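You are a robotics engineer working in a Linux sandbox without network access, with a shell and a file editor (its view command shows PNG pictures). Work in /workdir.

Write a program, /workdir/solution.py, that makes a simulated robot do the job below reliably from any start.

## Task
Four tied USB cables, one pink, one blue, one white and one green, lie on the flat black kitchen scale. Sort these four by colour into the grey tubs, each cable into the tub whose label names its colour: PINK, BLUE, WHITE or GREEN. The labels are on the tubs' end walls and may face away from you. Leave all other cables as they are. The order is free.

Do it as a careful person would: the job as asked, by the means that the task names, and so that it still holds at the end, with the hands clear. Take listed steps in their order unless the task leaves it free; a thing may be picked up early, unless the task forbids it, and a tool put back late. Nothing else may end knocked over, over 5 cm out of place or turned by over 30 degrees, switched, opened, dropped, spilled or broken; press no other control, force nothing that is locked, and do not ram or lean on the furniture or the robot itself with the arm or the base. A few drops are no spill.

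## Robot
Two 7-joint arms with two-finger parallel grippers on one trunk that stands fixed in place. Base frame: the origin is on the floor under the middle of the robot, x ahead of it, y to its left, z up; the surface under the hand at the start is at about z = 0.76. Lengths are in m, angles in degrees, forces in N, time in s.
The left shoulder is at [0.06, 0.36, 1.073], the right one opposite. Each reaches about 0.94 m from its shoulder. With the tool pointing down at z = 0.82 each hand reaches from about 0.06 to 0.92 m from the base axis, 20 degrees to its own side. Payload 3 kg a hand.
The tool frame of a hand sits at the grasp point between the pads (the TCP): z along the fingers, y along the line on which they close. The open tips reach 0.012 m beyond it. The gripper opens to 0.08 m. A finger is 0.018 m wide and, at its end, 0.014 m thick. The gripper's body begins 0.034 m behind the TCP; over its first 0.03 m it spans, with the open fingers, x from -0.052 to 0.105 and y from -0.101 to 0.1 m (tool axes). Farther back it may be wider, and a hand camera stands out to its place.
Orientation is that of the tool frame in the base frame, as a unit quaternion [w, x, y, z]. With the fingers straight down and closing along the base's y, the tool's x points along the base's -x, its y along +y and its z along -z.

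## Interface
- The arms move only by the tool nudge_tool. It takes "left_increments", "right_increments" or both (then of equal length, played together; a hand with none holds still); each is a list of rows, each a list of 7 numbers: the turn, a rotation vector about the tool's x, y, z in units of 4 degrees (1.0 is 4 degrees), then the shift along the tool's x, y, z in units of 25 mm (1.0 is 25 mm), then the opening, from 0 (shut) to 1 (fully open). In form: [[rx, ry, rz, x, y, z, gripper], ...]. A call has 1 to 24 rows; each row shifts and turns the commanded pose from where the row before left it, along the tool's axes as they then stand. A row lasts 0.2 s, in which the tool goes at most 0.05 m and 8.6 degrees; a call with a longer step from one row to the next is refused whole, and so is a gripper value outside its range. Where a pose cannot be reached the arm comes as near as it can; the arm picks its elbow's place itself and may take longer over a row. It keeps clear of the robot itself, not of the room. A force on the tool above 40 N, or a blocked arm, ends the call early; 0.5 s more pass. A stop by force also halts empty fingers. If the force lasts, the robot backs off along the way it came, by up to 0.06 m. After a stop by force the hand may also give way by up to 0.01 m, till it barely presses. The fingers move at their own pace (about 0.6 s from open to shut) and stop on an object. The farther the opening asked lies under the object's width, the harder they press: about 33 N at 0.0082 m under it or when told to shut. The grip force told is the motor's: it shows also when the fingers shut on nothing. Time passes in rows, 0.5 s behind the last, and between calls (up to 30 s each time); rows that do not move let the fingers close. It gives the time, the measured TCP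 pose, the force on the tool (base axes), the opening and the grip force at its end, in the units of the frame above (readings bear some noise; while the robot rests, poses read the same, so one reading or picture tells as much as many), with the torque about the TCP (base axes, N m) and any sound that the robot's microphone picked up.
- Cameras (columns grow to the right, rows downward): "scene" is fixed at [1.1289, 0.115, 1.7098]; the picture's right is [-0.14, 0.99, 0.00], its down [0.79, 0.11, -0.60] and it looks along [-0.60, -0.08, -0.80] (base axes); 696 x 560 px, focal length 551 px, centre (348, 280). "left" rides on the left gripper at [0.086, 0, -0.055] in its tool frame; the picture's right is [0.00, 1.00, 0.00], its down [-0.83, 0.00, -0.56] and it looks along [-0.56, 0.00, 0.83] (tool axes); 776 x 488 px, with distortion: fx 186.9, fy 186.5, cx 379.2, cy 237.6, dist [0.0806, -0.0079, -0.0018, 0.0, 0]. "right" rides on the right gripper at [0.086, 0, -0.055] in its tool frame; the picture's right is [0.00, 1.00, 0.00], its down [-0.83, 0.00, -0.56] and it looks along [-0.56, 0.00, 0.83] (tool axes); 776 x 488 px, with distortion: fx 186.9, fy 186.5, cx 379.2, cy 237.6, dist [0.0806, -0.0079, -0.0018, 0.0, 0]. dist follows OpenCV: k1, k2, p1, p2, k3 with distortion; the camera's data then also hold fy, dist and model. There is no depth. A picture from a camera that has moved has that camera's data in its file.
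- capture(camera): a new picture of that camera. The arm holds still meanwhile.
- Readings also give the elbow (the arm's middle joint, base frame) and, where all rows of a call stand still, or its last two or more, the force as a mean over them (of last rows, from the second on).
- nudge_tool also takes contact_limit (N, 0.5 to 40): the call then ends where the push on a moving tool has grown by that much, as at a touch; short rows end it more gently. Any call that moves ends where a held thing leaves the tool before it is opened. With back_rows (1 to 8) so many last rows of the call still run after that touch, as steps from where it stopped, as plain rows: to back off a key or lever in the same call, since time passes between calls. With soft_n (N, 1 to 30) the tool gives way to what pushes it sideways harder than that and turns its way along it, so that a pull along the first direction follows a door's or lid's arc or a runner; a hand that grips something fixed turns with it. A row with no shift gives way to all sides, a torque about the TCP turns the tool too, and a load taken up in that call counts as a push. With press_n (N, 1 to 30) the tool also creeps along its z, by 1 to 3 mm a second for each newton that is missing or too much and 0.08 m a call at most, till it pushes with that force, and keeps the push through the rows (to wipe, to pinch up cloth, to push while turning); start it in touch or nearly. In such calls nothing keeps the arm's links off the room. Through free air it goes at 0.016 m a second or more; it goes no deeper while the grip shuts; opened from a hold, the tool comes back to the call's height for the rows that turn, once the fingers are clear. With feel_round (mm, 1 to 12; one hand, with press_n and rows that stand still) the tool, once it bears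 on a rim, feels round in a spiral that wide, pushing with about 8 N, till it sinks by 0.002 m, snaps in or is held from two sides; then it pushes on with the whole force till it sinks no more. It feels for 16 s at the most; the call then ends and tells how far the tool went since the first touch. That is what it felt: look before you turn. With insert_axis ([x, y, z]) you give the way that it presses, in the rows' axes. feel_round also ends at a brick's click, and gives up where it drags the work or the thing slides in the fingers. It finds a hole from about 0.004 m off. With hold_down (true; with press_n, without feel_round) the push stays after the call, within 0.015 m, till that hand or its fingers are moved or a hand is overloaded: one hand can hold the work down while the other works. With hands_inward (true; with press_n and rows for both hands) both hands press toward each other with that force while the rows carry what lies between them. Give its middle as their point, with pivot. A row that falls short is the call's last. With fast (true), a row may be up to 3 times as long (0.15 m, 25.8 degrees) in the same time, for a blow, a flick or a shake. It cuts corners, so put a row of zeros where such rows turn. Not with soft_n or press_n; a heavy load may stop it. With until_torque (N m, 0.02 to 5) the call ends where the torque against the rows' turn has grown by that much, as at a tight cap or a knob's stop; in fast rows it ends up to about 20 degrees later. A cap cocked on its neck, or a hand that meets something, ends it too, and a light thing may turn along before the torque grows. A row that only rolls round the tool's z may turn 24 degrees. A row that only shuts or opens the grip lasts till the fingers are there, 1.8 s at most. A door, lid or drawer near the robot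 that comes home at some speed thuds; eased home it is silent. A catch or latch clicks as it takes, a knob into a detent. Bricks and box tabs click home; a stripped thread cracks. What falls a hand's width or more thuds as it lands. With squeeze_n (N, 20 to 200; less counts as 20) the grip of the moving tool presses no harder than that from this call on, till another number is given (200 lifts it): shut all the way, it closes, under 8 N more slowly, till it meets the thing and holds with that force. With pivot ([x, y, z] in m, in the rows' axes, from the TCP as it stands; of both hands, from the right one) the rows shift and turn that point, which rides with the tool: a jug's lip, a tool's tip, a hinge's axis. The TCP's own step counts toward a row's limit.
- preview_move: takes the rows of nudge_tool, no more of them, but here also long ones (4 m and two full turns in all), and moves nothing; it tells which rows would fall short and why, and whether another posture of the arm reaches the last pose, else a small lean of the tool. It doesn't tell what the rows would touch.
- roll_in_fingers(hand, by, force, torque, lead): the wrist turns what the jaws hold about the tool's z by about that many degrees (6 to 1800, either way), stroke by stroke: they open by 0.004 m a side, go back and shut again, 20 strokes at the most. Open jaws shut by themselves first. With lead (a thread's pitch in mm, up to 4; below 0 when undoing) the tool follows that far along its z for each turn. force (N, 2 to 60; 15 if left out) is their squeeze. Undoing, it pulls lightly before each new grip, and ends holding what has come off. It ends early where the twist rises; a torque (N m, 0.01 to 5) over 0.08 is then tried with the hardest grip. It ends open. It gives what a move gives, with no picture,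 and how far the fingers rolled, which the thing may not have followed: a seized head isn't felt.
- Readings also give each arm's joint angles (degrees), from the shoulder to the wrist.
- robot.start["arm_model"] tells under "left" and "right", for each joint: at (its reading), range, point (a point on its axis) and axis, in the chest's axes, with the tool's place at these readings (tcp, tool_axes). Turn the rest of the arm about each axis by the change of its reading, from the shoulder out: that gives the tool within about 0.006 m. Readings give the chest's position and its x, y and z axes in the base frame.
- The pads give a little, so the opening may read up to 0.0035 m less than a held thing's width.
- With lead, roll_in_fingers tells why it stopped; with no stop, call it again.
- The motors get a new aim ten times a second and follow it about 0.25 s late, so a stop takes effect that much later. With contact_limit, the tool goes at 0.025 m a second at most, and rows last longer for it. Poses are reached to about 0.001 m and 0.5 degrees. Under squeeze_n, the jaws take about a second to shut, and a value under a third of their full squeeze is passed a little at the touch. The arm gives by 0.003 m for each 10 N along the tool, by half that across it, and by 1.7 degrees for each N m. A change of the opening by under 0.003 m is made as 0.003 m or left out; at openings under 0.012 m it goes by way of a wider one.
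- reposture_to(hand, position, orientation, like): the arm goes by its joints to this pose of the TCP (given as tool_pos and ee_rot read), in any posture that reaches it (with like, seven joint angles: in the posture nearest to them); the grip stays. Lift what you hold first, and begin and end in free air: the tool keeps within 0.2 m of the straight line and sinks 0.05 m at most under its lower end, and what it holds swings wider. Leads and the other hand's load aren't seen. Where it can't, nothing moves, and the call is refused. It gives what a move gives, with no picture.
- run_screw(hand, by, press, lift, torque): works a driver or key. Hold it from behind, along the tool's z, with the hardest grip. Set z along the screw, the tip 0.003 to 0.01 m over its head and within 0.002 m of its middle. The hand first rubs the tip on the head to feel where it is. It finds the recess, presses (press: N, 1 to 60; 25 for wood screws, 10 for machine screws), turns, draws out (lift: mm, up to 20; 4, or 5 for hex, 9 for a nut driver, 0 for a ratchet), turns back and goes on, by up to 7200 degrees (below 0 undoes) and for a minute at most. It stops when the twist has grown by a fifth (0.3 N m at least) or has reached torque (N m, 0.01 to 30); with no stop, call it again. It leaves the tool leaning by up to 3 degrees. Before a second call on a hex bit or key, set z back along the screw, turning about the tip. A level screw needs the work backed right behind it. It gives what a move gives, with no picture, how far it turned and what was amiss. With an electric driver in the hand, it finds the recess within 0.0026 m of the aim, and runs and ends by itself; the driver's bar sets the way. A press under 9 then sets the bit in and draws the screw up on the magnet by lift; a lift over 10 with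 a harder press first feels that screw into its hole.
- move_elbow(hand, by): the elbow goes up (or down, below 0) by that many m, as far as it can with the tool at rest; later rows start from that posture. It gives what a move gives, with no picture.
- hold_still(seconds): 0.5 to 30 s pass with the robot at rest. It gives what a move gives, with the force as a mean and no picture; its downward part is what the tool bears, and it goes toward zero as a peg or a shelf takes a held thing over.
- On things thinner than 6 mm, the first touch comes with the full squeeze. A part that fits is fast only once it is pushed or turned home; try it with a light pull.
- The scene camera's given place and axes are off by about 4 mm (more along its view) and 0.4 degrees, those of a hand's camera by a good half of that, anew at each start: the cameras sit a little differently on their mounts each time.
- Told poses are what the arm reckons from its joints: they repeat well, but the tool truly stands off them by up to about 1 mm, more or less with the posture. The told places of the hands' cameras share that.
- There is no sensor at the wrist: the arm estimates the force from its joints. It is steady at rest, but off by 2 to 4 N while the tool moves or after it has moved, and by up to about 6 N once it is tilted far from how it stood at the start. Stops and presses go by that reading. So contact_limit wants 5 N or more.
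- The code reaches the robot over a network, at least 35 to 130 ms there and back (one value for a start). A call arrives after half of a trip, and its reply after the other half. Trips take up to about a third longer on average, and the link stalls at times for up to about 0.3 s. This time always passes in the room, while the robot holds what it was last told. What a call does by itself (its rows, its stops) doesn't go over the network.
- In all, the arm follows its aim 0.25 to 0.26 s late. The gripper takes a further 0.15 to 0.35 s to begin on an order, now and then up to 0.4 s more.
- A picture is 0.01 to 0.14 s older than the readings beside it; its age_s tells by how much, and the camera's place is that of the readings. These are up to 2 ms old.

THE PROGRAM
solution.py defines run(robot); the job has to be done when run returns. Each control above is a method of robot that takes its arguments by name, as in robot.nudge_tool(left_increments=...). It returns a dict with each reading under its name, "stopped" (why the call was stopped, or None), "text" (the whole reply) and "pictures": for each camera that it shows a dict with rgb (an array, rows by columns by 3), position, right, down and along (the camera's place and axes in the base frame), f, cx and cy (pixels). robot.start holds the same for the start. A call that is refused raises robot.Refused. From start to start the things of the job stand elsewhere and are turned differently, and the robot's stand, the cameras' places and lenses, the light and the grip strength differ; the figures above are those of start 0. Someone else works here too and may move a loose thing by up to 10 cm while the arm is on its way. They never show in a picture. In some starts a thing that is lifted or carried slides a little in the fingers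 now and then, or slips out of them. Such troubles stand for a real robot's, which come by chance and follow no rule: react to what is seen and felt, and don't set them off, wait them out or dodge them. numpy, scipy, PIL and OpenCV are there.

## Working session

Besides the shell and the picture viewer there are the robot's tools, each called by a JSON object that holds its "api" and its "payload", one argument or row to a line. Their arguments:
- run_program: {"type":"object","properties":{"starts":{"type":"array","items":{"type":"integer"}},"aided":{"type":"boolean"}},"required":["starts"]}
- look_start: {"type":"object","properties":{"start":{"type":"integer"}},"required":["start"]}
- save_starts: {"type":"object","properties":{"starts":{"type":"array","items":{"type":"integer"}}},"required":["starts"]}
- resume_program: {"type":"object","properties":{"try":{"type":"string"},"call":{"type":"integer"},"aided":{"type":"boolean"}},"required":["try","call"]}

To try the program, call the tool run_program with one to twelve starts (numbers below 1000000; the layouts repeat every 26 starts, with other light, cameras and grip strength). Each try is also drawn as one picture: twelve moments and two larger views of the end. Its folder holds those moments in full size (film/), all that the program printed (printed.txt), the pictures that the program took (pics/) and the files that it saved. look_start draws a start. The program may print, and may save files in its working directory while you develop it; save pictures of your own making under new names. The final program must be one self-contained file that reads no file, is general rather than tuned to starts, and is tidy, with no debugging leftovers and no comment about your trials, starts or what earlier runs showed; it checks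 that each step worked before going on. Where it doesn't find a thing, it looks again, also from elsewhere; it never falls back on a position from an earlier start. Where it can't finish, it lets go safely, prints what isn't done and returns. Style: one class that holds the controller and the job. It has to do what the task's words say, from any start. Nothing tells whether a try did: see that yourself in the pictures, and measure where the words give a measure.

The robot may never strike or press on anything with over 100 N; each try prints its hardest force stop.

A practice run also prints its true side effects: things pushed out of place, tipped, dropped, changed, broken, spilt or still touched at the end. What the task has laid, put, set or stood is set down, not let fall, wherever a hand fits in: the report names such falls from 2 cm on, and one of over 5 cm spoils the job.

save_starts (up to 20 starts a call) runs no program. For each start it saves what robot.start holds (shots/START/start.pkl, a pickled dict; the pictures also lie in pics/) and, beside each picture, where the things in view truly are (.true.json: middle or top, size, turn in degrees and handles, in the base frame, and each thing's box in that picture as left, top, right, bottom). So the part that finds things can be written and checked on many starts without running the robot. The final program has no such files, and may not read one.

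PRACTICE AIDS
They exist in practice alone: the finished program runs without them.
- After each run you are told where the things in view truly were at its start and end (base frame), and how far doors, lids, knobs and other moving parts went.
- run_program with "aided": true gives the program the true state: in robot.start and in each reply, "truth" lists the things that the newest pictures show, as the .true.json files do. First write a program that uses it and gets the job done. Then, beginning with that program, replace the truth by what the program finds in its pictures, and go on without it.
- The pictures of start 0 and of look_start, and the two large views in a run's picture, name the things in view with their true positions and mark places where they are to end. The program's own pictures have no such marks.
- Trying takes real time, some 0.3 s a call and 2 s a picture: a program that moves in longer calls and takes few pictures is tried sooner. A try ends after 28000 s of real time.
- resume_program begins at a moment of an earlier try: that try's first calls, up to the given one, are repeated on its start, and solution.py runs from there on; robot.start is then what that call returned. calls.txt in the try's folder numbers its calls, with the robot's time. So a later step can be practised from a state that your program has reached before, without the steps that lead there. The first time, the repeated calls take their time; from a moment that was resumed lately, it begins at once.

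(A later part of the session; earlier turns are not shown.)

View /workdir/out/z.png

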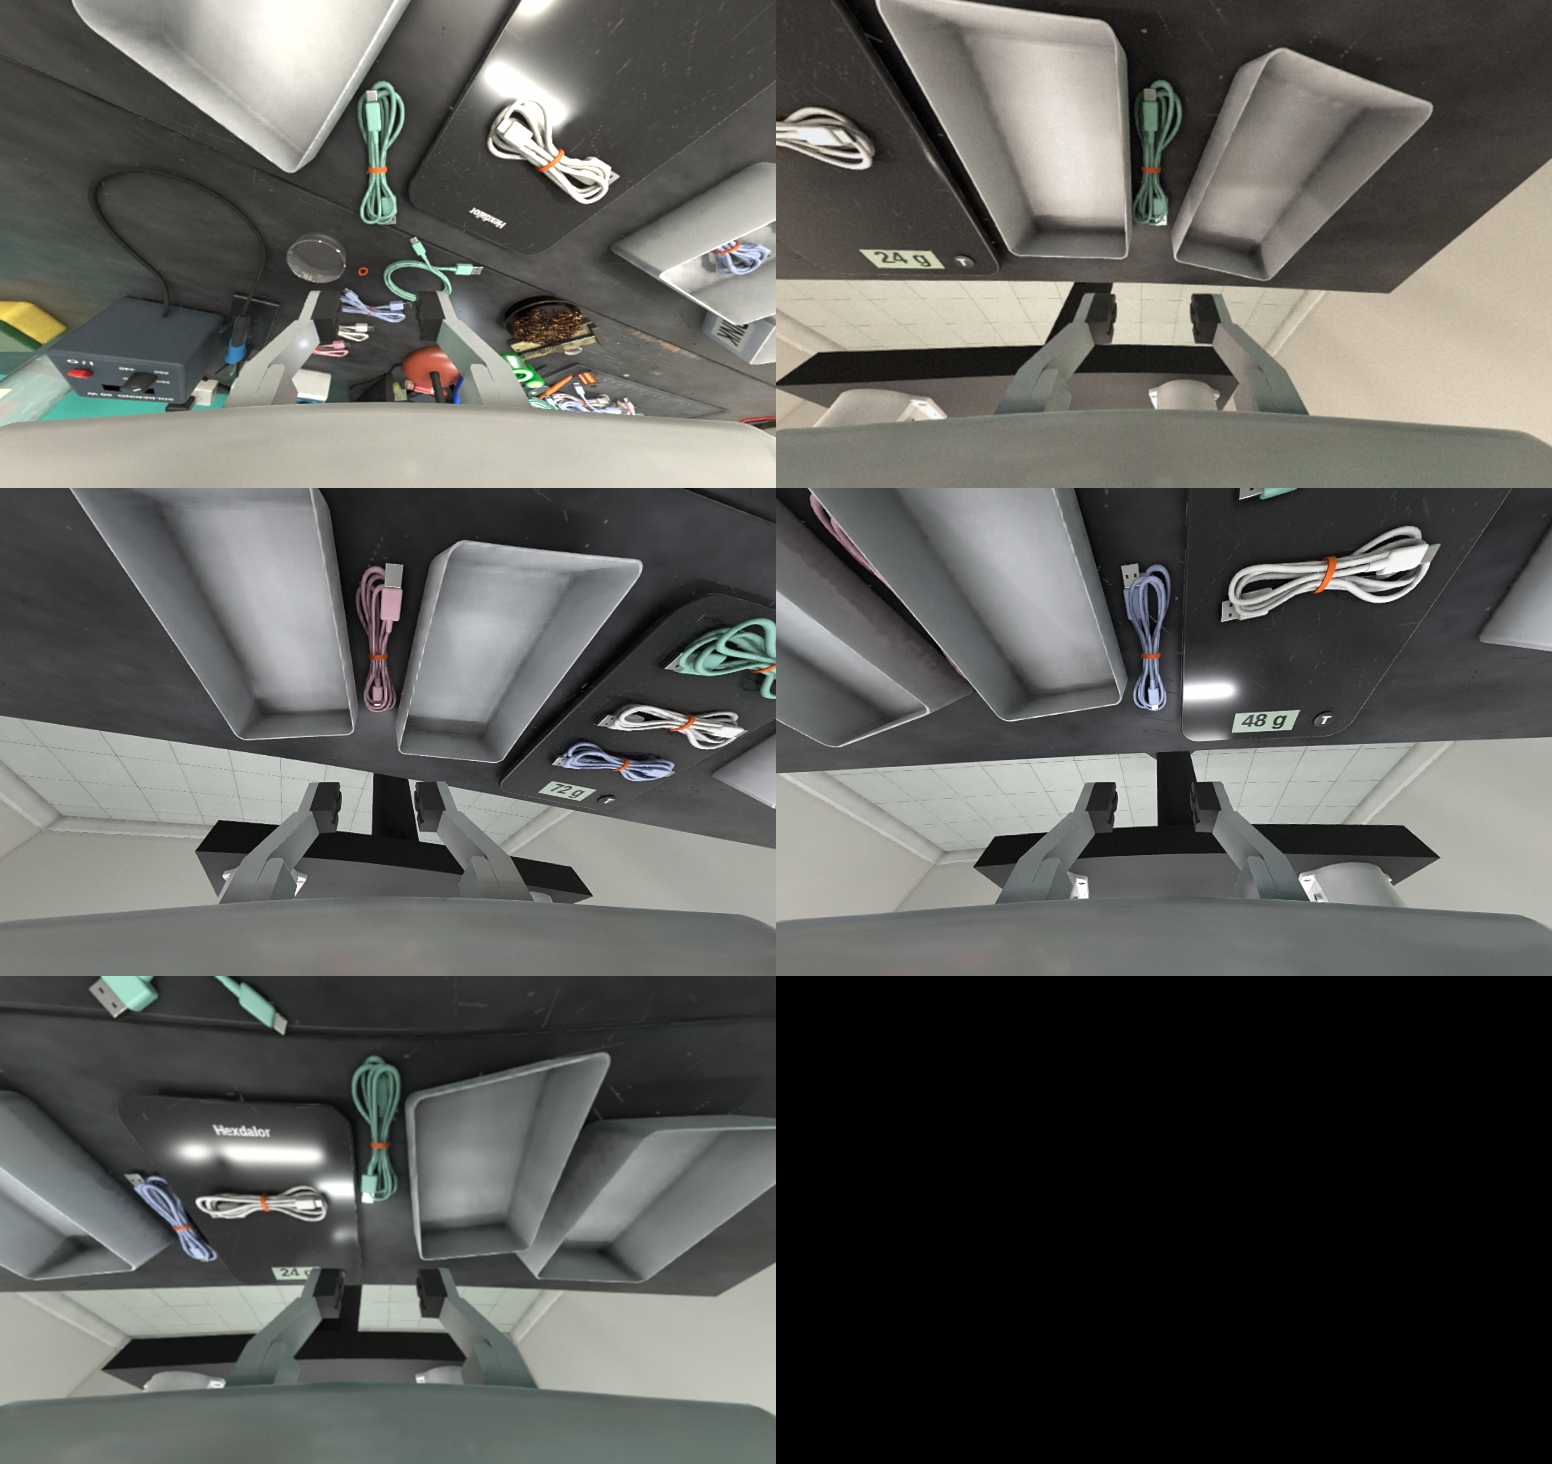

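```bash
cd /workdir/dev; cat main.py
```

```text
"""Sorts the four tied cables on the kitchen scale into the tubs labelled with their colours."""
import itertools
from types import SimpleNamespace as Thing

import cv2
import numpy as np
from scipy.spatial.transform import Rotation

COLOURS = ('pink', 'blue', 'white', 'green')
HANDS = ('left', 'right')
SIDE = {'left': 1, 'right': -1}
UP = np.array([0.0, 0.0, 1.0])

# The bench and the things on it, in metres. A cable's place is the middle of its tie.
BENCH = 0.76
WORK_MIDDLE, WORK_HALF = (0.66, 0.0), (0.25, 0.62)
SCALE_TOP = BENCH + 0.018
TUB_LENGTH, TUB_WIDTH, TUB_HEIGHT, TUB_CORNER, TEXT_WIDTH = 0.149, 0.104, 0.045, 0.008, 0.057
TUB_FLOOR, RIM = BENCH + 0.004, BENCH + TUB_HEIGHT
CABLE_LENGTH, CABLE_WIDTH, WAIST, TIE_HEIGHT = 0.118, 0.038, 0.019, 0.012
TINTS = {'pink': (0.2, 0.06), 'blue': (-0.04, 0.15), 'white': (0.01, -0.025), 'green': (-0.23, -0.08)}

# The robot. A hand's yaw is the bearing from its camera to its fingers.
SHOULDER, UPRIGHT_REACH, WRIST_LENGTH = np.array([0.06, 0.36, 0.0]), 0.79, 0.2
WRIST_MIDDLE, WRIST_SWING = -67.5, 127.5
CAMERA_BACK, CAMERA_UP = 0.086, 0.055
FULL_OPENING, FINGERTIP = 0.08, 0.012
PAD_FACE, PAD_BACK, PAD_HEEL, PAD_TOE = 0.009, 0.0091, -0.0054, 0.0093
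ROW_SHIFT, ROW_TURN = 0.04, 7.5

# Poses and openings for the job.
PARK = np.array([0.5, 0.42, 1.05])
OVERVIEW, HOVER, CLEAR = BENCH + 0.26, BENCH + 0.13, RIM + 0.03
WIDE, NARROW = 0.04, 0.03

# Bold sans-serif capitals: advance, then the middle lines of the strokes, on a cap height of 69.
LETTERS = {
    'B': (72, [14, 63, 14, 5, 44, 5, 57, 10, 60, 20, 56, 31, 42, 36, 14, 36],
          [14, 63, 43, 63, 54, 59, 56, 50, 52, 40, 42, 36]),
    'E': (67, [56, 63, 14, 63, 14, 6, 58, 6], [14, 35, 53, 35]),
    'G': (78, [65, 53, 55, 62, 40, 64, 22, 58, 12, 44, 12, 28, 19, 12, 39, 5, 54, 8, 64, 14, 64, 31, 46, 31]),
    'H': (72, [14, 0, 14, 69], [58, 0, 58, 69], [14, 35, 58, 35]),
    'I': (28, [14, 0, 14, 69]),
    'K': (72, [14, 0, 14, 69], [61, 69, 16, 24], [35, 38, 63, 0]),
    'L': (61, [14, 69, 14, 6, 53, 6]),
    'N': (72, [13, 0, 13, 69], [15, 66, 57, 3], [59, 0, 59, 69]),
    'P': (67, [14, 0, 14, 63, 42, 63, 52, 59, 56, 47, 52, 35, 41, 30, 14, 30]),
    'R': (72, [14, 0, 14, 63, 44, 63, 55, 59, 59, 48, 55, 36, 43, 32, 14, 32], [42, 30, 62, 0]),
    'T': (61, [6, 63, 55, 63], [30, 63, 30, 0]),
    'U': (72, [13, 69, 13, 26, 19, 10, 36, 5, 52, 10, 59, 26, 59, 69]),
    'W': (94, [8, 69, 26, 0, 47, 69, 68, 0, 87, 69]),
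}


# Geometry

def heading(degrees):
    angle = np.radians(degrees)
    return np.array([np.cos(angle), np.sin(angle), 0.0])


def bearing(vector):
    return np.degrees(np.arctan2(vector[1], vector[0]))


def wrap(degrees, period=360):
    return (degrees + period / 2) % period - period / 2


def apart(a, b):
    return float(np.hypot(a[0] - b[0], a[1] - b[1]))


def at_height(point, z):
    return np.array([point[0], point[1], z])


def agree(a, b, distance, degrees):
    return apart(a.place, b.place) < distance and abs(wrap(a.yaw - b.yaw, 180)) < degrees


def relative(thing, points):
    """Where points lie along and across a thing."""
    offsets = points - thing.place
    return offsets @ heading(thing.yaw), offsets @ heading(thing.yaw + 90)


def inside(tub, points, margin=0.0):
    along, across = relative(tub, points)
    return (np.abs(along) < TUB_LENGTH / 2 + margin) & (np.abs(across) < TUB_WIDTH / 2 + margin)


def triangulate(a, b):
    """Where the lines of sight to two sightings come nearest, and the gap between them there."""
    first, second = a.place - a.eye, b.place - b.eye
    s, t = np.linalg.lstsq(np.column_stack([first, -second]), b.eye - a.eye, rcond=None)[0]
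    p, q = a.eye + s * first, b.eye + t * second
    return (p + q) / 2, np.linalg.norm(p - q)


def tool_pose(reading, hand):
    w, x, y, z = reading[hand + '_ee_rot']
    return np.array(reading[hand + '_tool_pos'], float), Rotation.from_quat([x, y, z, w])


def lean(hand, place):
    """The outward tilt, as a rotation vector, without which the arm would not reach place."""
    out = at_height(place - SHOULDER * [1, SIDE[hand], 1], 0)
    distance = np.linalg.norm(out)
    return np.cross(out / distance, UP) * np.arcsin(np.clip((distance - UPRIGHT_REACH) / WRIST_LENGTH, 0, 0.6))


def fingers_down(hand, place, yaw):
    return Rotation.from_rotvec(lean(hand, place)) * Rotation.from_euler('yz', [180, yaw], degrees=True)


# Pictures

def prepare(picture, reading, camera, holding=False, error=(0, 0, 0)):
    """A picture, white-balanced on the bench, with what tells where the hand blocks the view."""
    view = dict(picture, camera=camera, holding=holding, rgb=np.float32(picture['rgb']))
    if camera in HANDS:
        view['tcp'], rotation = tool_pose(reading, camera)
        view['axes'], view['opening'] = rotation.as_matrix(), reading[camera + '_opening']
        view['position'] = picture['position'] + view['axes'] @ error
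    rgb, seen = sample(view, plane(at_height(WORK_MIDDLE, BENCH), WORK_HALF, 0.005))
    grey = log_grey(rgb[seen])
    cast = np.exp(np.median(np.log(rgb[seen] + 12) - grey[:, None], 0))
    view['bench'], view['glare'] = np.percentile(grey, 35), 260 / cast - 12
    view['rgb'] = np.float32((view['rgb'] + 12) / cast - 12).clip(0)
    return view


def project(view, points):
    """Pixel columns and rows of points, and whether the camera can see them."""
    rays = points - view['position']
    depth = rays @ view['along']
    x, y = (rays @ view[axis] / np.maximum(depth, 1e-3) for axis in ('right', 'down'))
    k1, k2, p1, p2, k3 = view.get('dist', np.zeros(5))
    r2 = np.minimum(x * x + y * y, 6.0)
    gain = 1 + r2 * (k1 + r2 * (k2 + r2 * k3))
    u = view['f'] * (x * gain + 2 * p1 * x * y + p2 * (r2 + 2 * x * x)) + view['cx'] - 0.5
    v = view.get('fy', view['f']) * (y * gain + p1 * (r2 + 2 * y * y) + 2 * p2 * x * y) + view['cy'] - 0.5
    height, width = view['rgb'].shape[:2]
    seen = (depth > 0.01) & (u > 1) & (u < width - 2) & (v > 1) & (v < height - 2)
    if view['camera'] in HANDS:
        seen &= ~behind_hand(view, rays)
    return np.float32(u), np.float32(v), seen


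def behind_hand(view, rays):
    """Which rays of a hand camera end on the gripper or on the cable that it holds."""
    eye = (view['position'] - view['tcp']) @ view['axes']
    dx, dy, dz = np.moveaxis(rays @ view['axes'], -1, 0)
    reach = (0.011 - eye[0]) / np.minimum(dx, -1e-6)
    side, depth = np.abs(eye[1] + reach * dy) - view['opening'] / 2, eye[2] + reach * dz
    inner, outer = -0.003 - 0.1 * view['opening'], np.interp(depth, (-0.02, -0.003), (0.029, 0.017))
    hidden = (reach < 1) & ((depth < 0.013) & (side > inner) & (side < outer) | (depth < -0.028))
    if view['holding']:
        reach = (0.004 - eye[2]) / np.maximum(dz, 1e-6)
        hidden |= (reach < 1) & (np.abs(eye[0] + reach * dx) < 0.064) & (np.abs(eye[1] + reach * dy) < 0.023)
    return hidden


def sample(view, points):
    u, v, seen = project(view, points)
    return cv2.remap(view['rgb'], u, v, cv2.INTER_LINEAR), seen


def plane(centre, half, step):
    """A level grid of points: rows along x, columns along y."""
    nx, ny = (int(round(h / step)) for h in half)
    x, y = np.mgrid[-nx:nx + 1, -ny:ny + 1] * step
    return np.dstack([x, y, np.zeros_like(x)]) + centre


def blur(image, sigma, sigma_down=0):
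    return cv2.GaussianBlur(image, (0, 0), sigma, sigmaY=sigma_down)


def log_grey(rgb):
    return np.log(rgb.mean(-1) + 12)


def erode(mask, radius):
    return cv2.erode(np.uint8(mask), np.ones((2 * radius + 1,) * 2, np.uint8)) > 0


def peaks(score, radius, floor, count):
    """Row and column of the highest local maxima."""
    highest = cv2.dilate(score, np.ones((2 * radius + 1,) * 2, np.uint8))
    rows, cols = np.nonzero((score >= highest) & (score > floor))
    best = np.argsort(-score[rows, cols])[:count]
    return list(zip(rows[best], cols[best]))


def mount_error(view):
    """How far a hand camera sits off its told place (tool axes), from where the pads' edges show, or None."""
    t = np.linspace(0.1, 0.9, 9)[:, None]
    grey, black = [], []
    for side in (-1, 1):
        heel = np.array([PAD_FACE, side * (view['opening'] / 2 + PAD_BACK), PAD_HEEL])
        length = np.array([0, 0, PAD_TOE - PAD_HEEL])
        for edge, to_grey in ((heel + t * length, [0, side * 0.0008, 0]),
                              (heel - t * [2 * PAD_FACE, 0, 0], [0, side * 0.0006, -0.0006]),
                              (heel + length + t[::2] * [0, side * 0.005, 0], [0, 0, -0.001])):
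            grey.append(edge + to_grey)
            black.append(edge - to_grey)
    error, score = np.zeros(3), 0
    for step, n in ((0.001, 10), (0.00025, 5)):
        errors = error + step * (np.indices((2 * n + 1,) * 3).reshape(3, -1).T - n)
        light, dark = (log_grey(sample(view, (np.vstack(edges) - errors[:, None]) @ view['axes'].T + view['tcp'])[0])
                       for edges in (grey, black))
        scores = np.tanh((light - dark) / 0.7).mean(1)
        error, score = errors[np.argmax(scores)], scores.max()
    return error if score > 0.6 else None


# Tubs and their labels

def rim_outline(yaw, step, radius):
    """A tub's rim as a thin line, seen from above in the middle of a square picture."""
    around = np.radians(np.arange(5, 360, 10))
    outward = np.column_stack([np.cos(around), np.sin(around)])
    points = np.sign(outward) * (np.array([TUB_LENGTH, TUB_WIDTH]) / 2 - TUB_CORNER) + (TUB_CORNER - 0.0005) * outward
    pixels = points @ np.array([heading(yaw), heading(yaw + 90)])[:, 1::-1] / step + radius
    outline = np.zeros((2 * radius + 1,) * 2, np.uint8)
    cv2.polylines(outline, [np.int32(np.rint(16 * pixels))], True, 255, 1, cv2.LINE_AA, 4)
    return np.float32(outline / outline.sum())


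def match_rims(view, centre, half, step, yaws, count, leeway):
    """The poses within half of centre where a rim's outline runs best along bright lines in the view.

    Leeway (0 to 1) tells how far it is forgiven that a part of the outline is out of view.
    """
    radius = int(0.095 / step)
    grid = plane(at_height(centre, RIM), np.add(half, radius * step), step)
    rgb, seen = sample(view, grid)
    grey, seen = log_grey(rgb), np.float32(erode(seen, 2))
    lines = np.tanh((blur(grey, 0.6) - blur(grey, 2.0)) / 0.07) * seen
    scores = []
    for yaw in yaws:
        outline = rim_outline(yaw, step, radius)
        bright, shown = (cv2.matchTemplate(image, outline, cv2.TM_CCORR) for image in (lines, seen))
        scores.append(bright / (1 - leeway * (1 - shown)))
    best, turn = np.max(scores, 0), np.argmax(scores, 0)
    return [Thing(place=grid[i + radius, j + radius], yaw=yaws[turn[i, j]], score=best[i, j], eye=view['position'])
            for i, j in peaks(best, int(0.025 / step), -1, count)]


def find_tubs(view, centre, half, count, floor, leeway=0.75):
    """Up to count tubs around centre whose rims score above floor; a tub's yaw is its long axis."""
    tubs = []
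    for rough in match_rims(view, centre, half, 0.002, np.arange(0.0, 180, 3), count, leeway):
        step = np.clip(np.linalg.norm(rough.place - rough.eye) / view['f'], 0.001, 0.0022)
        tubs += match_rims(view, rough.place, (0.014, 0.014), step, rough.yaw + np.arange(-3.0, 4), 1, leeway)
    return [tub for tub in tubs if tub.score > floor]


def word_ink(word):
    """The word in ink on a blank strip, cut to its letters."""
    ink, left = np.zeros((70, 400), np.uint8), 10
    for letter in word.upper():
        advance, *strokes = LETTERS[letter]
        lines = [np.int32(np.reshape(stroke, (-1, 2)) * [1, -1] + [left, 69]) for stroke in strokes]
        cv2.polylines(ink, lines, False, 1, 12)
        left += advance
    used = np.flatnonzero(ink.any(0))
    return np.float32(ink[:, used[0]:used[-1] + 1])


def read_wall(view, tub, end):
    """How well each colour's name fits the end wall that faces tub.yaw + end; None if it is out of view."""
    normal, along, step = heading(tub.yaw + end), heading(tub.yaw + end + 90), 0.001
    middle = at_height(tub.place, BENCH + TUB_HEIGHT / 2) + normal * TUB_LENGTH / 2
    down, across = np.mgrid[-21:22, -42:43] * step
    points = middle + across[..., None] * along - down[..., None] * UP
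    u, v, seen = project(view, points)
    if (view['position'] - middle) @ normal < 0.012 or not seen[12:-12, 12:-12].all():
        return None
    pixel = [1 / np.hypot(np.gradient(u, axis=axis), np.gradient(v, axis=axis))[21, 42] for axis in (1, 0)]
    softness = np.hypot(0.5, np.multiply(0.55, pixel))

    def strokes(image):
        return image - blur(image, 4.0, 0.01)

    written = strokes(blur(log_grey(sample(view, points)[0]), 0.6))
    fits = dict.fromkeys(COLOURS, 0.0)
    for colour in COLOURS:
        word = word_ink(colour)
        for extra, stretch, slant in itertools.product((-2, 0, 2), (0.85, 1, 1.2), (-0.15, 0, 0.15)):
            scale = (TEXT_WIDTH / step + extra) / word.shape[1]
            size = (69, int(70 * scale * stretch) + 5)
            warp = np.float32([[scale, slant * scale, 0], [0, scale * stretch, 0]])
            warp[:, 2] = (np.array(size) - 1) / 2 - warp[:, :2] @ (np.array(word.shape[::-1]) / 2)
            model = strokes(blur(-cv2.warpAffine(blur(word, 0.5 / scale), warp, size), *softness))
            fits[colour] = max(fits[colour], cv2.matchTemplate(written, model, cv2.TM_CCOEFF_NORMED).max())
    return fits


# Cables

def find_cables(view, centre, half):
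    """Tied cables around centre, each placed as if its tie lay at the height of centre."""
    step, reach = 0.001, 62
    grid = plane(centre, np.add(half, reach * step), step)
    rgb, seen = sample(view, grid)
    red, green, blue = np.moveaxis(np.log(blur(rgb, 0.8) + 12), -1, 0)
    orange = np.minimum(red - blue, 1.6 * (red - green) + 0.1) * seen
    spots = blur(orange, 2.0) - blur(orange, 7.0)
    cables = []
    for i, j in peaks(spots[reach:-reach, reach:-reach], 21, 0.14, 40):
        window = np.s_[i:i + 2 * reach + 1, j:j + 2 * reach + 1]
        tie = measure_tie(grid[window], orange[window])
        cable = tie and measure_cable(view, tie, grid[window], rgb[window], seen[window])
        if cable:
            cables.append(cable)
    return cables


def measure_tie(grid, orange):
    """The orange band in the middle of a top view, with the direction across it, or None."""
    middle = grid.shape[0] // 2
    peak = orange[middle - 2:middle + 3, middle - 2:middle + 3].max()
    band = (orange > 0.55 * peak) & (np.linalg.norm(grid - grid[middle, middle], axis=-1) < 0.025)
    parts = cv2.connectedComponents(np.uint8(~erode(~band, 2)))[1]
    band &= parts == parts[middle, middle]
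    if peak < 0.3 or band.sum() < 12:
        return None
    weights = orange[band] - 0.55 * peak
    spreads, axes = np.linalg.eigh(np.cov(grid[band][:, :2].T, aweights=weights))
    thickness, length = np.sqrt(12 * np.maximum(spreads, 0))
    if thickness > 0.0085 or length < 0.009:
        return None
    return Thing(place=np.average(grid[band], 0, weights), yaw=bearing(axes[:, 0]))
< truncated lines 338-459 >
...       return miss < 0.006

    def rise(self, hand, z):
        """Goes straight up to z, unless the tool is that high already."""
        return self.tcp(hand)[2] > z - 0.003 or self.move(hand, at_height(self.tcp(hand), z))

    def set_opening(self, hand, opening):
        self.openings[hand] = float(opening)
        self.reading = self.robot.nudge_tool(**{hand + '_increments': [[0] * 6 + [float(opening) / FULL_OPENING]]})

    def holding(self, hand):
        return self.openings[hand] == 0 and self.reading[hand + '_opening'] > 0.003

    def park(self, hand):
        if hand not in self.parked:
            self.rise(hand, HOVER)
            self.move(hand, PARK * [1, SIDE[hand], 1], 0)
            self.parked.add(hand)

    def hand_for(self, place):
        """The hand on that side of the bench, with the other one out of its way."""
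        hand, other = HANDS if place[1] > 0 else HANDS[::-1]
        self.park(other)
        return hand

    # Looking

    def view(self, picture, camera):
        if camera not in HANDS:
            return prepare(picture, self.reading, camera)
        errors = self.mount_errors[camera]
        if len(errors) < 5 and self.reading[camera + '_opening'] > 0.035 and self.tcp(camera)[2] > RIM:
            error = mount_error(prepare(picture, self.reading, camera))
            if error is not None:
                errors.append(error)
        return prepare(picture, self.reading, camera, self.holding(camera), np.median(errors or [np.zeros(3)], 0))

    def look(self, camera):
        return self.view(self.robot.capture(camera=camera)['pictures'][camera], camera)

    def look_from(self, hand, eye, yaw):
        """A picture with the hand's camera at eye, or as near to it as the arm gets."""
        self.rise(hand, CLEAR)
        self.move(hand, eye + CAMERA_BACK * heading(yaw) - CAMERA_UP * UP, yaw)
        return self.look(hand)

    def overviews(self, hand, place):
        """Pictures of the surroundings of place from higher up, from one side after another."""
        for turn, back in ((0, 0.06), (-70, 0.06), (50, 0.1)):
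            yaw = SIDE[hand] * turn
            yield self.look_from(hand, at_height(place, OVERVIEW) - back * heading(yaw), yaw)

    def follow_tub(self, view, tub):
        """Takes the tub's pose from the view, also if it has been moved; false if the view does not show it."""
        found = [seen for seen in find_tubs(view, tub.place, (0.12, 0.12), 4, 0.72)
                 if all(apart(seen.place, other.place) > 0.07 for other in self.tubs if other is not tub)]
        if found:
            seen = max(found, key=lambda seen: seen.score - apart(seen.place, tub.place))
            tub.place, tub.yaw = seen.place, tub.yaw + wrap(seen.yaw - tub.yaw, 180)
        return bool(found)

    def search_tub(self, hand, tub):
        return any(self.follow_tub(view, tub) for view in self.overviews(hand, tub.place))

    def sight_cable(self, view, colour, reach=0.12):
        """The cable of this colour that the view shows nearest to its last known place, or None."""
        last = self.cables[colour].place
        found = [cable for cable in find_cables(view, last, (reach, reach)) if cable.colour == colour
                 and all(apart(cable.place, other.place) > 0.04 for other in self.other_cables)]
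        return min(found, key=lambda cable: apart(cable.place, last), default=None)

    def search_cable(self, hand, colour):
        """Looks for a cable farther afield and notes where it shows; false if it shows nowhere."""
        def views():
            yield from self.overviews(hand, self.cables[colour].place)
            self.park(hand)
            yield from (self.look(camera) for camera in HANDS + ('scene',))

        for view in views():
            cable = self.sight_cable(view, colour, 0.3)
            if cable:
                self.cables[colour] = cable
                return True
        return False

    def locate(self, hand, colour):
        """Measures a cable from two close looks, until that confirms where it was taken to be.

        Gives the view from above the cable, or None if the cable was not found.
        """
        self.openings[hand] = WIDE
        for attempt in range(6):
            last = self.cables[colour]
            yaw = self.wrist_yaw(hand, last.yaw)
            hover = max(HOVER, last.place[2] + 0.09) + CAMERA_UP
            view = self.look_from(hand, at_height(last.place, hover) - 0.045 * heading(yaw), yaw)
            above = self.sight_cable(view, colour)
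            if not above:
                if not self.search_cable(hand, colour):
                    return None
                continue
            self.cables[colour] = above
            if not agree(above, last, 0.025, 25):
                continue
            yaw = self.wrist_yaw(hand, above.yaw)
            self.move(hand, at_height(above.place, max(CLEAR, last.place[2] + 0.045)), yaw)
            near = self.sight_cable(self.look(hand), colour, 0.05)
            if near:
                place, gap = triangulate(above, near)
                if gap < 0.004 and BENCH < place[2] < RIM + 0.03:
                    above.place = place
                    if apart(place, last.place) < 0.012 and abs(place[2] - last.place[2]) < 0.005:
                        return view
        return None

    # The job

    def survey(self):
        """Finds the tubs and the cables on the scale, from further places while any is missing."""
        def views():
            for hand in HANDS:
                yield self.view(self.robot.start['pictures'][hand], hand)
            for x, y in ((0.62, 0.1), (0.62, -0.1), (0.62, -0.33), (0.62, 0.33), (0.5, 0.15), (0.5, -0.15)):
                place = np.array([x, y, OVERVIEW + 0.08])
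                yield self.look_from(self.hand_for(place), place - 0.06 * heading(0), 0)

        outlines, sightings, used = [], [], []
        for view in views():
            used.append(view)
            outlines += find_tubs(view, WORK_MIDDLE, WORK_HALF, 8, 0.65, leeway=0)
            sightings += find_cables(view, at_height(WORK_MIDDLE, SCALE_TOP + TIE_HEIGHT), (0.35, 0.35))
            self.tubs = []
            for tub in sorted(outlines, key=lambda tub: apart(tub.eye, tub.place) / 2 - tub.score):
                if len(self.tubs) < len(COLOURS) and all(apart(tub.place, t.place) > TUB_WIDTH for t in self.tubs):
                    self.tubs.append(tub)
            self.cables = cables_on_scale(sightings)
            if len(self.tubs) == len(self.cables) == len(COLOURS):
                break
        self.other_cables = [seen for seen in sightings
                             if all(apart(seen.place, cable.place) > 0.08 for cable in self.cables.values())]
        return used

    def read_label(self, view, tub, seen):
        """Reads the end walls of a tub, posed as seen, and notes a colour's name that stands out."""
        for end in (0, 180):
            fits = read_wall(view, seen, end)
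            if fits:
                (best, colour), (second, _) = sorted(((fit, name) for name, fit in fits.items()), reverse=True)[:2]
                tub.promise[end] += best - 0.45
                if best > 0.7 and best - second > 0.2 and best > self.labelled.get(colour, (0, None))[0]:
                    self.labelled = {name: entry for name, entry in self.labelled.items() if entry[1] is not tub}
                    self.labelled[colour] = best, tub

    def unread(self):
        return [tub for tub in self.tubs if all(tub is not known for _, known in self.labelled.values())]

    def inspect_end(self, tub, end, standoff, height):
        """Puts a camera before an end wall and reads it, following the tub if it has been moved."""
        hand = self.hand_for(tub.place)
        for _ in range(3):
            last = Thing(place=tub.place, yaw=tub.yaw)
            eye = at_height(tub.place, RIM + height) + (TUB_LENGTH / 2 + standoff) * heading(tub.yaw + end)
            view = self.look_from(hand, eye, self.wrist_yaw(hand, tub.yaw + end + 180, 360))
            in_view = self.follow_tub(view, tub)
            self.read_label(view, tub, tub)
            if all(tub is not other for other in self.unread()):
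                return
            if not in_view:
                self.search_tub(hand, tub)
            if agree(tub, last, 0.015, 10):
                return

    def read_labels(self, views):
        """Tells which tub is which: from the pictures at hand, then from close by."""
        views = views + [self.view(self.robot.start['pictures']['scene'], 'scene')]
        for tub in self.tubs:
            tub.promise = {0: 0.0, 180: 0.0}
            for view in views:
                for seen in find_tubs(view, tub.place, (0.021, 0.021), 1, 0.6):
                    seen.yaw = tub.yaw + wrap(seen.yaw - tub.yaw, 180)
                    self.read_label(view, tub, seen)
        for standoff, height in ((0.06, 0.1), (0.035, 0.095), (0.1, 0.13)):
            for tub in sorted(self.unread(), key=lambda tub: tub.place[1]):
                for end in sorted(tub.promise, key=tub.promise.get, reverse=True):
                    if any(tub is other for other in self.unread()):
                        self.inspect_end(tub, end, standoff, height)
        missing = set(COLOURS) - set(self.labelled)
        if len(missing) == len(self.unread()) == 1:
            self.labelled[missing.pop()] = 0, self.unread()[0]

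    def support(self, cable):
        """The height of what the cable lies on, and whether it lies flat on it."""
        measured = cable.place[2] - TIE_HEIGHT
        in_tub = any(inside(tub, cable.place) for tub in self.tubs)
        for level in (TUB_FLOOR,) if in_tub else (BENCH, SCALE_TOP):
            if abs(measured - level) < 0.005:
                return level, True
        return measured, False

    def pick(self, hand, colour):
        """Grips the cable at its tie; gives how far it may hang below the TCP, or None."""
        cable = self.cables[colour]
        level, flat = self.support(cable)
        yaw = self.wrist_yaw(hand, cable.yaw)
        z = level + FINGERTIP + 0.0015 + WIDE / 2 * np.linalg.norm(lean(hand, cable.place))
        self.move(hand, at_height(cable.place, self.tcp(hand)[2]), yaw)
        self.move(hand, at_height(cable.place, z), yaw, contact_limit=7)
        if self.tcp(hand)[2] < z + 0.004:
            self.set_opening(hand, 0)
            if 0.008 < self.reading[hand + '_opening'] < 0.028:
                return self.tcp(hand)[2] - (level if flat else BENCH)
            self.set_opening(hand, NARROW)
        self.rise(hand, CLEAR)
        return None

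    def carry(self, hand, colour, place, yaw=None):
        """Moves the held cable, keeping note of where it is; false once it has left the fingers."""
        for _ in range(2):
            arrived = self.move(hand, place, yaw)
            self.cables[colour] = Thing(place=at_height(self.tcp(hand), BENCH + TIE_HEIGHT), yaw=self.yaw(hand))
            if arrived:
                break
            self.reading = self.robot.hold_still(seconds=1)
            if not self.holding(hand):
                break
        return self.holding(hand)

    def bring_over(self, hand, colour, tub, z):
        """Holds the cable over the tub's middle, until two looks in a row show the tub right there."""
        confirmed = 0
        for _ in range(8):
            last = Thing(place=tub.place, yaw=tub.yaw)
            if not self.carry(hand, colour, at_height(tub.place, z), self.wrist_yaw(hand, tub.yaw)):
                return False
            in_view = self.follow_tub(self.look(hand), tub) or self.search_tub(hand, tub)
            confirmed = confirmed + 1 if in_view and agree(tub, last, 0.007, 5) else 0
            if confirmed == 2:
                break
        return self.carry(hand, colour, at_height(tub.place, z), self.wrist_yaw(hand, tub.yaw))

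    def set_down(self, hand):
        """Lowers what the hand holds till it bears on something, lets go and rises."""
        lowest = TUB_FLOOR + FINGERTIP - 0.002
        for limit in (6, 9):
            if self.tcp(hand)[2] > lowest + 0.014:
                self.move(hand, at_height(self.tcp(hand), lowest), contact_limit=limit)
        self.set_opening(hand, NARROW)
        self.rise(hand, CLEAR)

    def sort(self, colour):
        """Gets a cable into its tub; true once the pictures show it lying there."""
        tub = self.labelled[colour][1]
        hand = self.hand_for(tub.place)
        for attempt in range(6):
            view = self.locate(hand, colour)
            if not view:
                return False
            cable = self.cables[colour]
            if inside(tub, cable.place, 0.03):
                self.follow_tub(view, tub)
            if lies_in(cable, tub):
                return True
            hang = attempt < 5 and self.pick(hand, colour)
            if hang:
                self.carries += 1
                z = CLEAR + hang
                if self.carry(hand, colour, at_height(cable.place, z)) and self.bring_over(hand, colour, tub, z):
                    self.cables[colour].place[2] = TUB_FLOOR + TIE_HEIGHT
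                    self.set_down(hand)
        return False

    def sort_all(self):
        """Sorts, the outer tub of each side first, and goes round again till a round changes nothing."""
        def turn(colour):
            y = self.labelled[colour][1].place[1]
            return y < 0, -abs(y)

        order = sorted(set(self.labelled) & set(self.cables), key=turn)
        for _ in range(4):
            carries = self.carries
            self.sorted = {colour for colour in order if self.sort(colour)}
            if self.carries == carries:
                break
            order.reverse()

    def finish(self):
        """Sets down what a hand may still hold, takes both hands clear and tells what is not done."""
        try:
            for hand in HANDS:
                if self.holding(hand):
                    self.set_down(hand)
                self.park(hand)
        except self.robot.Refused as refusal:
            print('Could not take the hands clear:', refusal)
        for colour in COLOURS:
            if colour not in self.cables:
                print(f'Not done: found no {colour} cable on the scale.')
            elif colour not in self.labelled:
                print(f'Not done: found no tub marked {colour.upper()}.')
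            elif colour not in self.sorted:
                print(f'Not done: the {colour} cable is not seen lying in its tub.')
        if len(self.sorted) == len(COLOURS):
            print('Done: each of the four cables lies in its tub.')

    def run(self):
        try:
            self.read_labels(self.survey())
            self.sort_all()
        except self.robot.Refused as refusal:
            print('The robot refused a call:', refusal)
        self.finish()


def run(robot):
    CableSorter(robot).run()
```

```bash
cd /workdir/dev; cat harness.py drop.py build.sh common.py; ls /workdir/runs | tail -20
```

```text
import pickle, time
class Dev(CableSorter):
    def __init__(s, robot):
        super().__init__(robot); s.log = []; s.T = {t['name']: t for t in robot.start.get('truth', [])}; s.n = 0; s.tag = ('survey', ''); s.lines = []
        for name in ('nudge_tool', 'capture', 'hold_still'): s.spy(name)
    def spy(s, name):
        f = getattr(s.robot, name)
        def g(**kw):
            r = f(**kw); s.n += 1
            if name == 'capture':
                for t in r.get('truth', []):
                    o = s.T.get(t['name'])
                    if o and ('tub' in t['name'] or t['name'] == 'kitchen scale') and apart(o['centre'], t['centre']) > 0.003: s.say('!! moved', t['name'], o['centre'], o['yaw'], t['centre'], t['yaw'])
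                    s.T[t['name']] = t
                c = kw['camera']; p = dict(r['pictures'][c]); p['rgb'] = cv2.imencode('.png', p['rgb'])[1]
                s.log.append(dict(tag=s.tag, n=s.n, cam=c, pic=p, truth=dict(s.T), read={k: v for k, v in s.reading.items() if k not in ('pictures', 'truth')}, holding=c in HANDS and s.holding(c), error=np.median(s.mount_errors.get(c) or [np.zeros(3)], 0)))
            elif r['stopped']:
                h = 'left' if 'left_increments' in kw else 'right'
                s.say('.. stop' if 'contact_limit' in kw else '!! stop', r['stopped'], r[h + '_tool_pos'], r[h + '_opening'])
            return r
        setattr(s.robot, name, g)
    def say(s, *a):
        s.lines.append(' '.join([f"#{s.n} t={s.reading['time_s']:.0f}", str(s.tag)] + [str(np.round(x, 4)) if isinstance(x, (float, np.ndarray, np.floating)) else str(x) for x in a]))
    def move(s, hand, place, yaw=None, **kw):
        n = s.n; ok = super().move(hand, place, yaw, **kw)
        s.say('.. move' if ok or kw else '!! move', hand, place, yaw, 'calls', s.n - n, 'err', (s.tcp(hand) - place) * 1e3)
        return ok
    def read_labels(s, views):
        s.tag = ('label', ''); s.say('.. survey', len(views), [(t.place.round(3), t.yaw, round(t.score, 2)) for t in s.tubs], {c: k.place.round(3) for c, k in s.cables.items()})
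        super().read_labels(views)
        s.say('.. labels', {c: (round(f, 2), t.place.round(3)) for c, (f, t) in s.labelled.items()})
        for c, (f, t) in s.labelled.items():
            x = s.T.get('tub marked ' + c.upper())
            if f == 0 or x and apart(x['centre'], t.place) > 0.01: s.say('!! label', c, f, t.place, x and x['centre'])
    def follow_tub(s, view, tub):
        ok = super().follow_tub(view, tub)
        xs = [x for n, x in s.T.items() if 'tub' in n]
        if xs:
            x = min(xs, key=lambda x: apart(x['centre'], tub.place)); e, a = apart(x['centre'], tub.place), wrap(x['yaw'] + 90 - tub.yaw, 180)
            s.say('.. tub' if ok and e < 0.006 and abs(a) < 4 else '!! tub', x['name'], ok, e, a)
        else: s.say('.. tub' if ok else '!! tub', ok, tub.place, tub.yaw)
        return ok
    def search_cable(s, hand, colour):
        ok = super().search_cable(hand, colour); s.say('!! search', ok, s.cables[colour].place); return ok
    def locate(s, hand, colour):
        s.tag = ('locate', colour); n = len(s.log); v = super().locate(hand, colour); k = s.cables[colour]; x = s.T.get(colour + ' tied USB cable')
        s.say('.. locate' if v and len(s.log) - n == 2 else '!! locate', bool(v), len(s.log) - n, k.place, round(k.yaw), x and (x['centre'], x['yaw'], x['tilt']))
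        return v
    def pick(s, hand, colour):
        s.tag = ('pick', colour); r = super().pick(hand, colour); s.say('.. pick' if r else '!! pick', r, s.reading[hand + '_opening']); return r
    def bring_over(s, hand, colour, tub, z):
        s.tag = ('overtub', colour); n = len(s.log); r = super().bring_over(hand, colour, tub, z); x = s.T.get(colour + ' tied USB cable')
        s.say('.. over' if r and len(s.log) - n == 2 else '!! over', r, len(s.log) - n, s.reading[hand + '_opening'], x and (tool_pose(s.reading, hand)[1].inv().apply(x['centre'] - s.tcp(hand)).round(4), x['tilt'])); return r

def run(robot):
    d = Dev(robot)
    try: d.run()
    finally:
        pickle.dump(d.log, open('log.pkl', 'wb')); open('trace.txt', 'w').write('\n'.join(d.lines))
        print('\n'.join(l for l in d.lines if '!!' in l)); print('calls', d.n, 'pics', len(d.log), 't', d.reading['time_s'])


class Dropper(Dev):
    def __init__(s, robot):
        super().__init__(robot); s.rng = np.random.default_rng(int(abs(robot.start['left_tool_pos'][0]) * 1e4)); s.dropped = {}
    def move(s, hand, place, yaw=None, **kw):
        c = s.tag[1]
        if s.tag[0] == 'overtub' and s.holding(hand) and not kw and s.dropped.get(c, 0) < 1 and apart(place, s.tcp(hand)) > 0.08:
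            s.dropped[c] = s.dropped.get(c, 0) + 1
            rows = s.rows(hand, place, yaw); k = int(s.rng.uniform(0, 0.9) * len(rows)); rows = rows[:min(k + 2, 24)]
            for r in rows[k:]: r[6] = 0.5
            s.reading = s.robot.nudge_tool(**{hand + '_increments': rows}); s.set_opening(hand, 0); s.say('!! DROP', k, s.tcp(hand))
            return False
        return super().move(hand, place, yaw, **kw)
Dev = Dropper
#!/bin/sh
cd /workdir/dev; cat main.py "$@" > ../solution.py; python3 -m pyflakes main.py 2>/dev/null; python3 -m py_compile ../solution.py
import pickle, json, numpy as np, cv2, glob, os
def load(n):
    s=pickle.load(open(f'/workdir/shots/{n}/start.pkl','rb'))
    t={}
    for c in ('scene','left','right'):
        for th in json.load(open(f'/workdir/shots/{n}/pics/000_{c}.true.json'))['things']:
            t[th['name']]=th
    return s,t
def save(name,rgb):
    cv2.imwrite(f'/workdir/out/{name}.png',cv2.cvtColor(np.ascontiguousarray(rgb),cv2.COLOR_RGB2BGR))
def grid(ims,cols):
    h=max(i.shape[0] for i in ims); w=max(i.shape[1] for i in ims)
    rows=(len(ims)+cols-1)//cols
    o=np.zeros((rows*h,cols*w,3),np.uint8)
    for k,i in enumerate(ims):
        if i.ndim==2: i=np.dstack([i]*3)
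        o[k//cols*h:k//cols*h+i.shape[0],k%cols*w:k%cols*w+i.shape[1]]=i
    return o
def logs(pattern):
    for f in sorted(glob.glob(f'/workdir/runs/{pattern}/log.pkl')):
        for e in pickle.load(open(f,'rb')):
            e['pic']['rgb']=cv2.imdecode(e['pic']['rgb'],1); e['run']=f.split('/')[-2]
            yield e
def unit(a): return np.array([np.cos(np.radians(a)), np.sin(np.radians(a)), 0])
def ray_at(eye,p,z): return eye+(p-eye)*(z-eye[2])/(p[2]-eye[2])
006_start15
006_start16
006_start17
006_start9
007_start1001
007_start1002
007_start1003
007_start1004
007_start1005
007_start18
007_start19
007_start20
007_start22
007_start23
007_start24
007_start25
008_start0
008_start1
008_start2
008_start3
```

```bash
cd /workdir/dev; sed -n 335,462p main.py
```

```text
        return None
    return Thing(place=np.average(grid[band], 0, weights), yaw=bearing(axes[:, 0]))


def measure_cable(view, tie, grid, rgb, seen):
    """The bundle that spreads to both sides of a tie, with its direction and colour, or None."""
    logs, grey = np.log(rgb + 12), log_grey(rgb)
    texture = np.minimum(np.abs(blur(grey, 0.7) - blur(grey, 2.5)) / 0.12, 1)
    best, yaw, cord = 0.7, None, None
    for turn in np.arange(-30, 31, 2.0):
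        along, across = np.abs(relative(Thing(place=tie.place, yaw=tie.yaw + turn), grid))
        waist = seen & (along > 0.006) & (along < 0.022) & (across < 0.007)
        beside = seen & (along < 0.014) & (across > 0.015) & (across < 0.024)
        lobes = seen & (along > 0.006) & (along < 0.056) & (across < np.minimum(0.006 + 0.28 * along, 0.017))
        if min(waist.sum(), beside.sum()) < 100:
            continue
        ground = np.median(logs[beside], 0)
        contrast = logs[waist].mean(0) - ground
        alike = np.clip((logs[lobes] - ground) @ contrast / (contrast @ contrast + 0.1), 0, 1)
        score = alike.mean() + texture[lobes].mean()
        if score > best:
            best, yaw, cord = score, tie.yaw + turn, waist
    if cord is None:
        return None
    unclipped = cord & (rgb < view['glare']).all(-1)
    if unclipped.sum() > 20:
        cord = unclipped
    lit = logs[cord & (grey >= np.median(grey[cord]))]
    tint = np.median(lit - lit[:, 1:2], 0)[::2]
    miss, colour = min((np.linalg.norm(tint - TINTS[colour]), colour) for colour in COLOURS)
    if miss > 0.09 or lit.mean() < view['bench'] + (0.35 if colour == 'white' else 0):
        return None
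    overhead = apart(view['position'], tie.place) < 0.5 * (view['position'][2] - tie.place[2]) < 0.1
    return Thing(place=tie.place, yaw=tie.yaw if overhead else yaw, colour=colour, eye=view['position'])


def cables_on_scale(sightings):
    """By colour, the cables that two views together place at the height of the scale's top."""
    raised = {colour: [] for colour in COLOURS}
    for a, b in itertools.combinations(sightings, 2):
        if a.colour == b.colour and apart(a.eye, b.eye) > 0.15 and apart(a.place, b.place) < 0.05:
            place, gap = triangulate(a, b)
            if gap < 0.008 and abs(place[2] - TIE_HEIGHT - SCALE_TOP) < 0.009:
                raised[a.colour].append(Thing(place=(a.place + b.place) / 2, yaw=a.yaw, colour=a.colour))

    def spread(cables):
        return sum(apart(a.place, b.place) for a, b in itertools.combinations(cables, 2))

    together = min(itertools.product(*filter(None, raised.values())), key=spread)
    return {cable.colour: cable for cable in together}


def lies_in(cable, tub):
    """Whether the whole cable lies within the tub's walls, with its tie well under the rim."""
    ends = cable.place + np.outer((-0.5, 0.5), heading(cable.yaw)) * CABLE_LENGTH
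    return inside(tub, ends, 0.003).all() and cable.place[2] < RIM - 0.018


class CableSorter:
    """Controls both arms and does the job."""

    def __init__(self, robot):
        self.robot = robot
        self.reading = robot.start
        self.openings = dict.fromkeys(HANDS, FULL_OPENING)
        self.mount_errors = {hand: [] for hand in HANDS}
        self.parked = set()
        self.tubs = []
        self.labelled = {}
        self.cables = {}
        self.other_cables = []
        self.sorted = set()
        self.carries = 0

    # Moving

    def tcp(self, hand):
        return tool_pose(self.reading, hand)[0]

    def yaw(self, hand):
        middle = SIDE[hand] * WRIST_MIDDLE
        return middle + wrap(bearing(tool_pose(self.reading, hand)[1].apply([-1, 0, 0])) - middle)

    def wrist_yaw(self, hand, yaw, period=180):
        """Of the yaws that differ from this one by whole periods, the nearest that the wrist can take."""
        middle, now = SIDE[hand] * WRIST_MIDDLE, self.yaw(hand)
        wanted = middle + wrap(yaw - middle, period) + period * np.arange(-1, 2)
        possible = np.clip(wanted, middle - WRIST_SWING, middle + WRIST_SWING)
        return possible[np.argmin(100 * np.abs(wanted - possible) + np.abs(possible - now))]

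    def rows(self, hand, place, yaw):
        """Rows for a straight move from where the tool stands."""
        start, rotation = tool_pose(self.reading, hand)
        start_yaw = self.yaw(hand)
        askew = (fingers_down(hand, start, start_yaw).inv() * rotation).as_rotvec()
        shares = np.linspace(0, 1, 41)[:, None]
        leans = [lean(hand, point) for point in start + shares * (place - start)]
        leaning = 40 * np.linalg.norm(np.diff(leans, axis=0), axis=1).max() + np.linalg.norm(askew)
        turning = abs(yaw - start_yaw) + np.degrees(leaning)
        count = int(max(np.linalg.norm(place - start) / ROW_SHIFT, turning / ROW_TURN)) + 1
        step, rows = (place - start) / count, []
        for i in range(1, count + 1):
            following = (fingers_down(hand, start + i * step, start_yaw + (yaw - start_yaw) * i / count)
                         * Rotation.from_rotvec(askew * (1 - i / count)))
            turn = (rotation.inv() * following).as_rotvec(degrees=True) / 4
            shift = rotation.inv().apply(step) / 0.025
            rows.append([*turn.tolist(), *shift.tolist(), self.openings[hand] / FULL_OPENING])
            rotation = following
        return rows

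    def move(self, hand, place, yaw=None, **limits):
        """Takes the tool straight to place; false if it was stopped or could not get there."""
        yaw = self.yaw(hand) if yaw is None else yaw
        self.parked.discard(hand)
        for _ in range(3):
            rows = self.rows(hand, place, yaw)
            for first in range(0, len(rows), 24):
                self.reading = self.robot.nudge_tool(**{hand + '_increments': rows[first:first + 24]}, **limits)
                if self.reading['stopped']:
                    return False
            miss = np.linalg.norm(self.tcp(hand) - place)
            if miss < 0.0025 and abs(self.yaw(hand) - yaw) < 1.5:
                break
        return miss < 0.006

    def rise(self, hand, z):
        """Goes straight up to z, unless the tool is that high already."""
        return self.tcp(hand)[2] > z - 0.003 or self.move(hand, at_height(self.tcp(hand), z))
```

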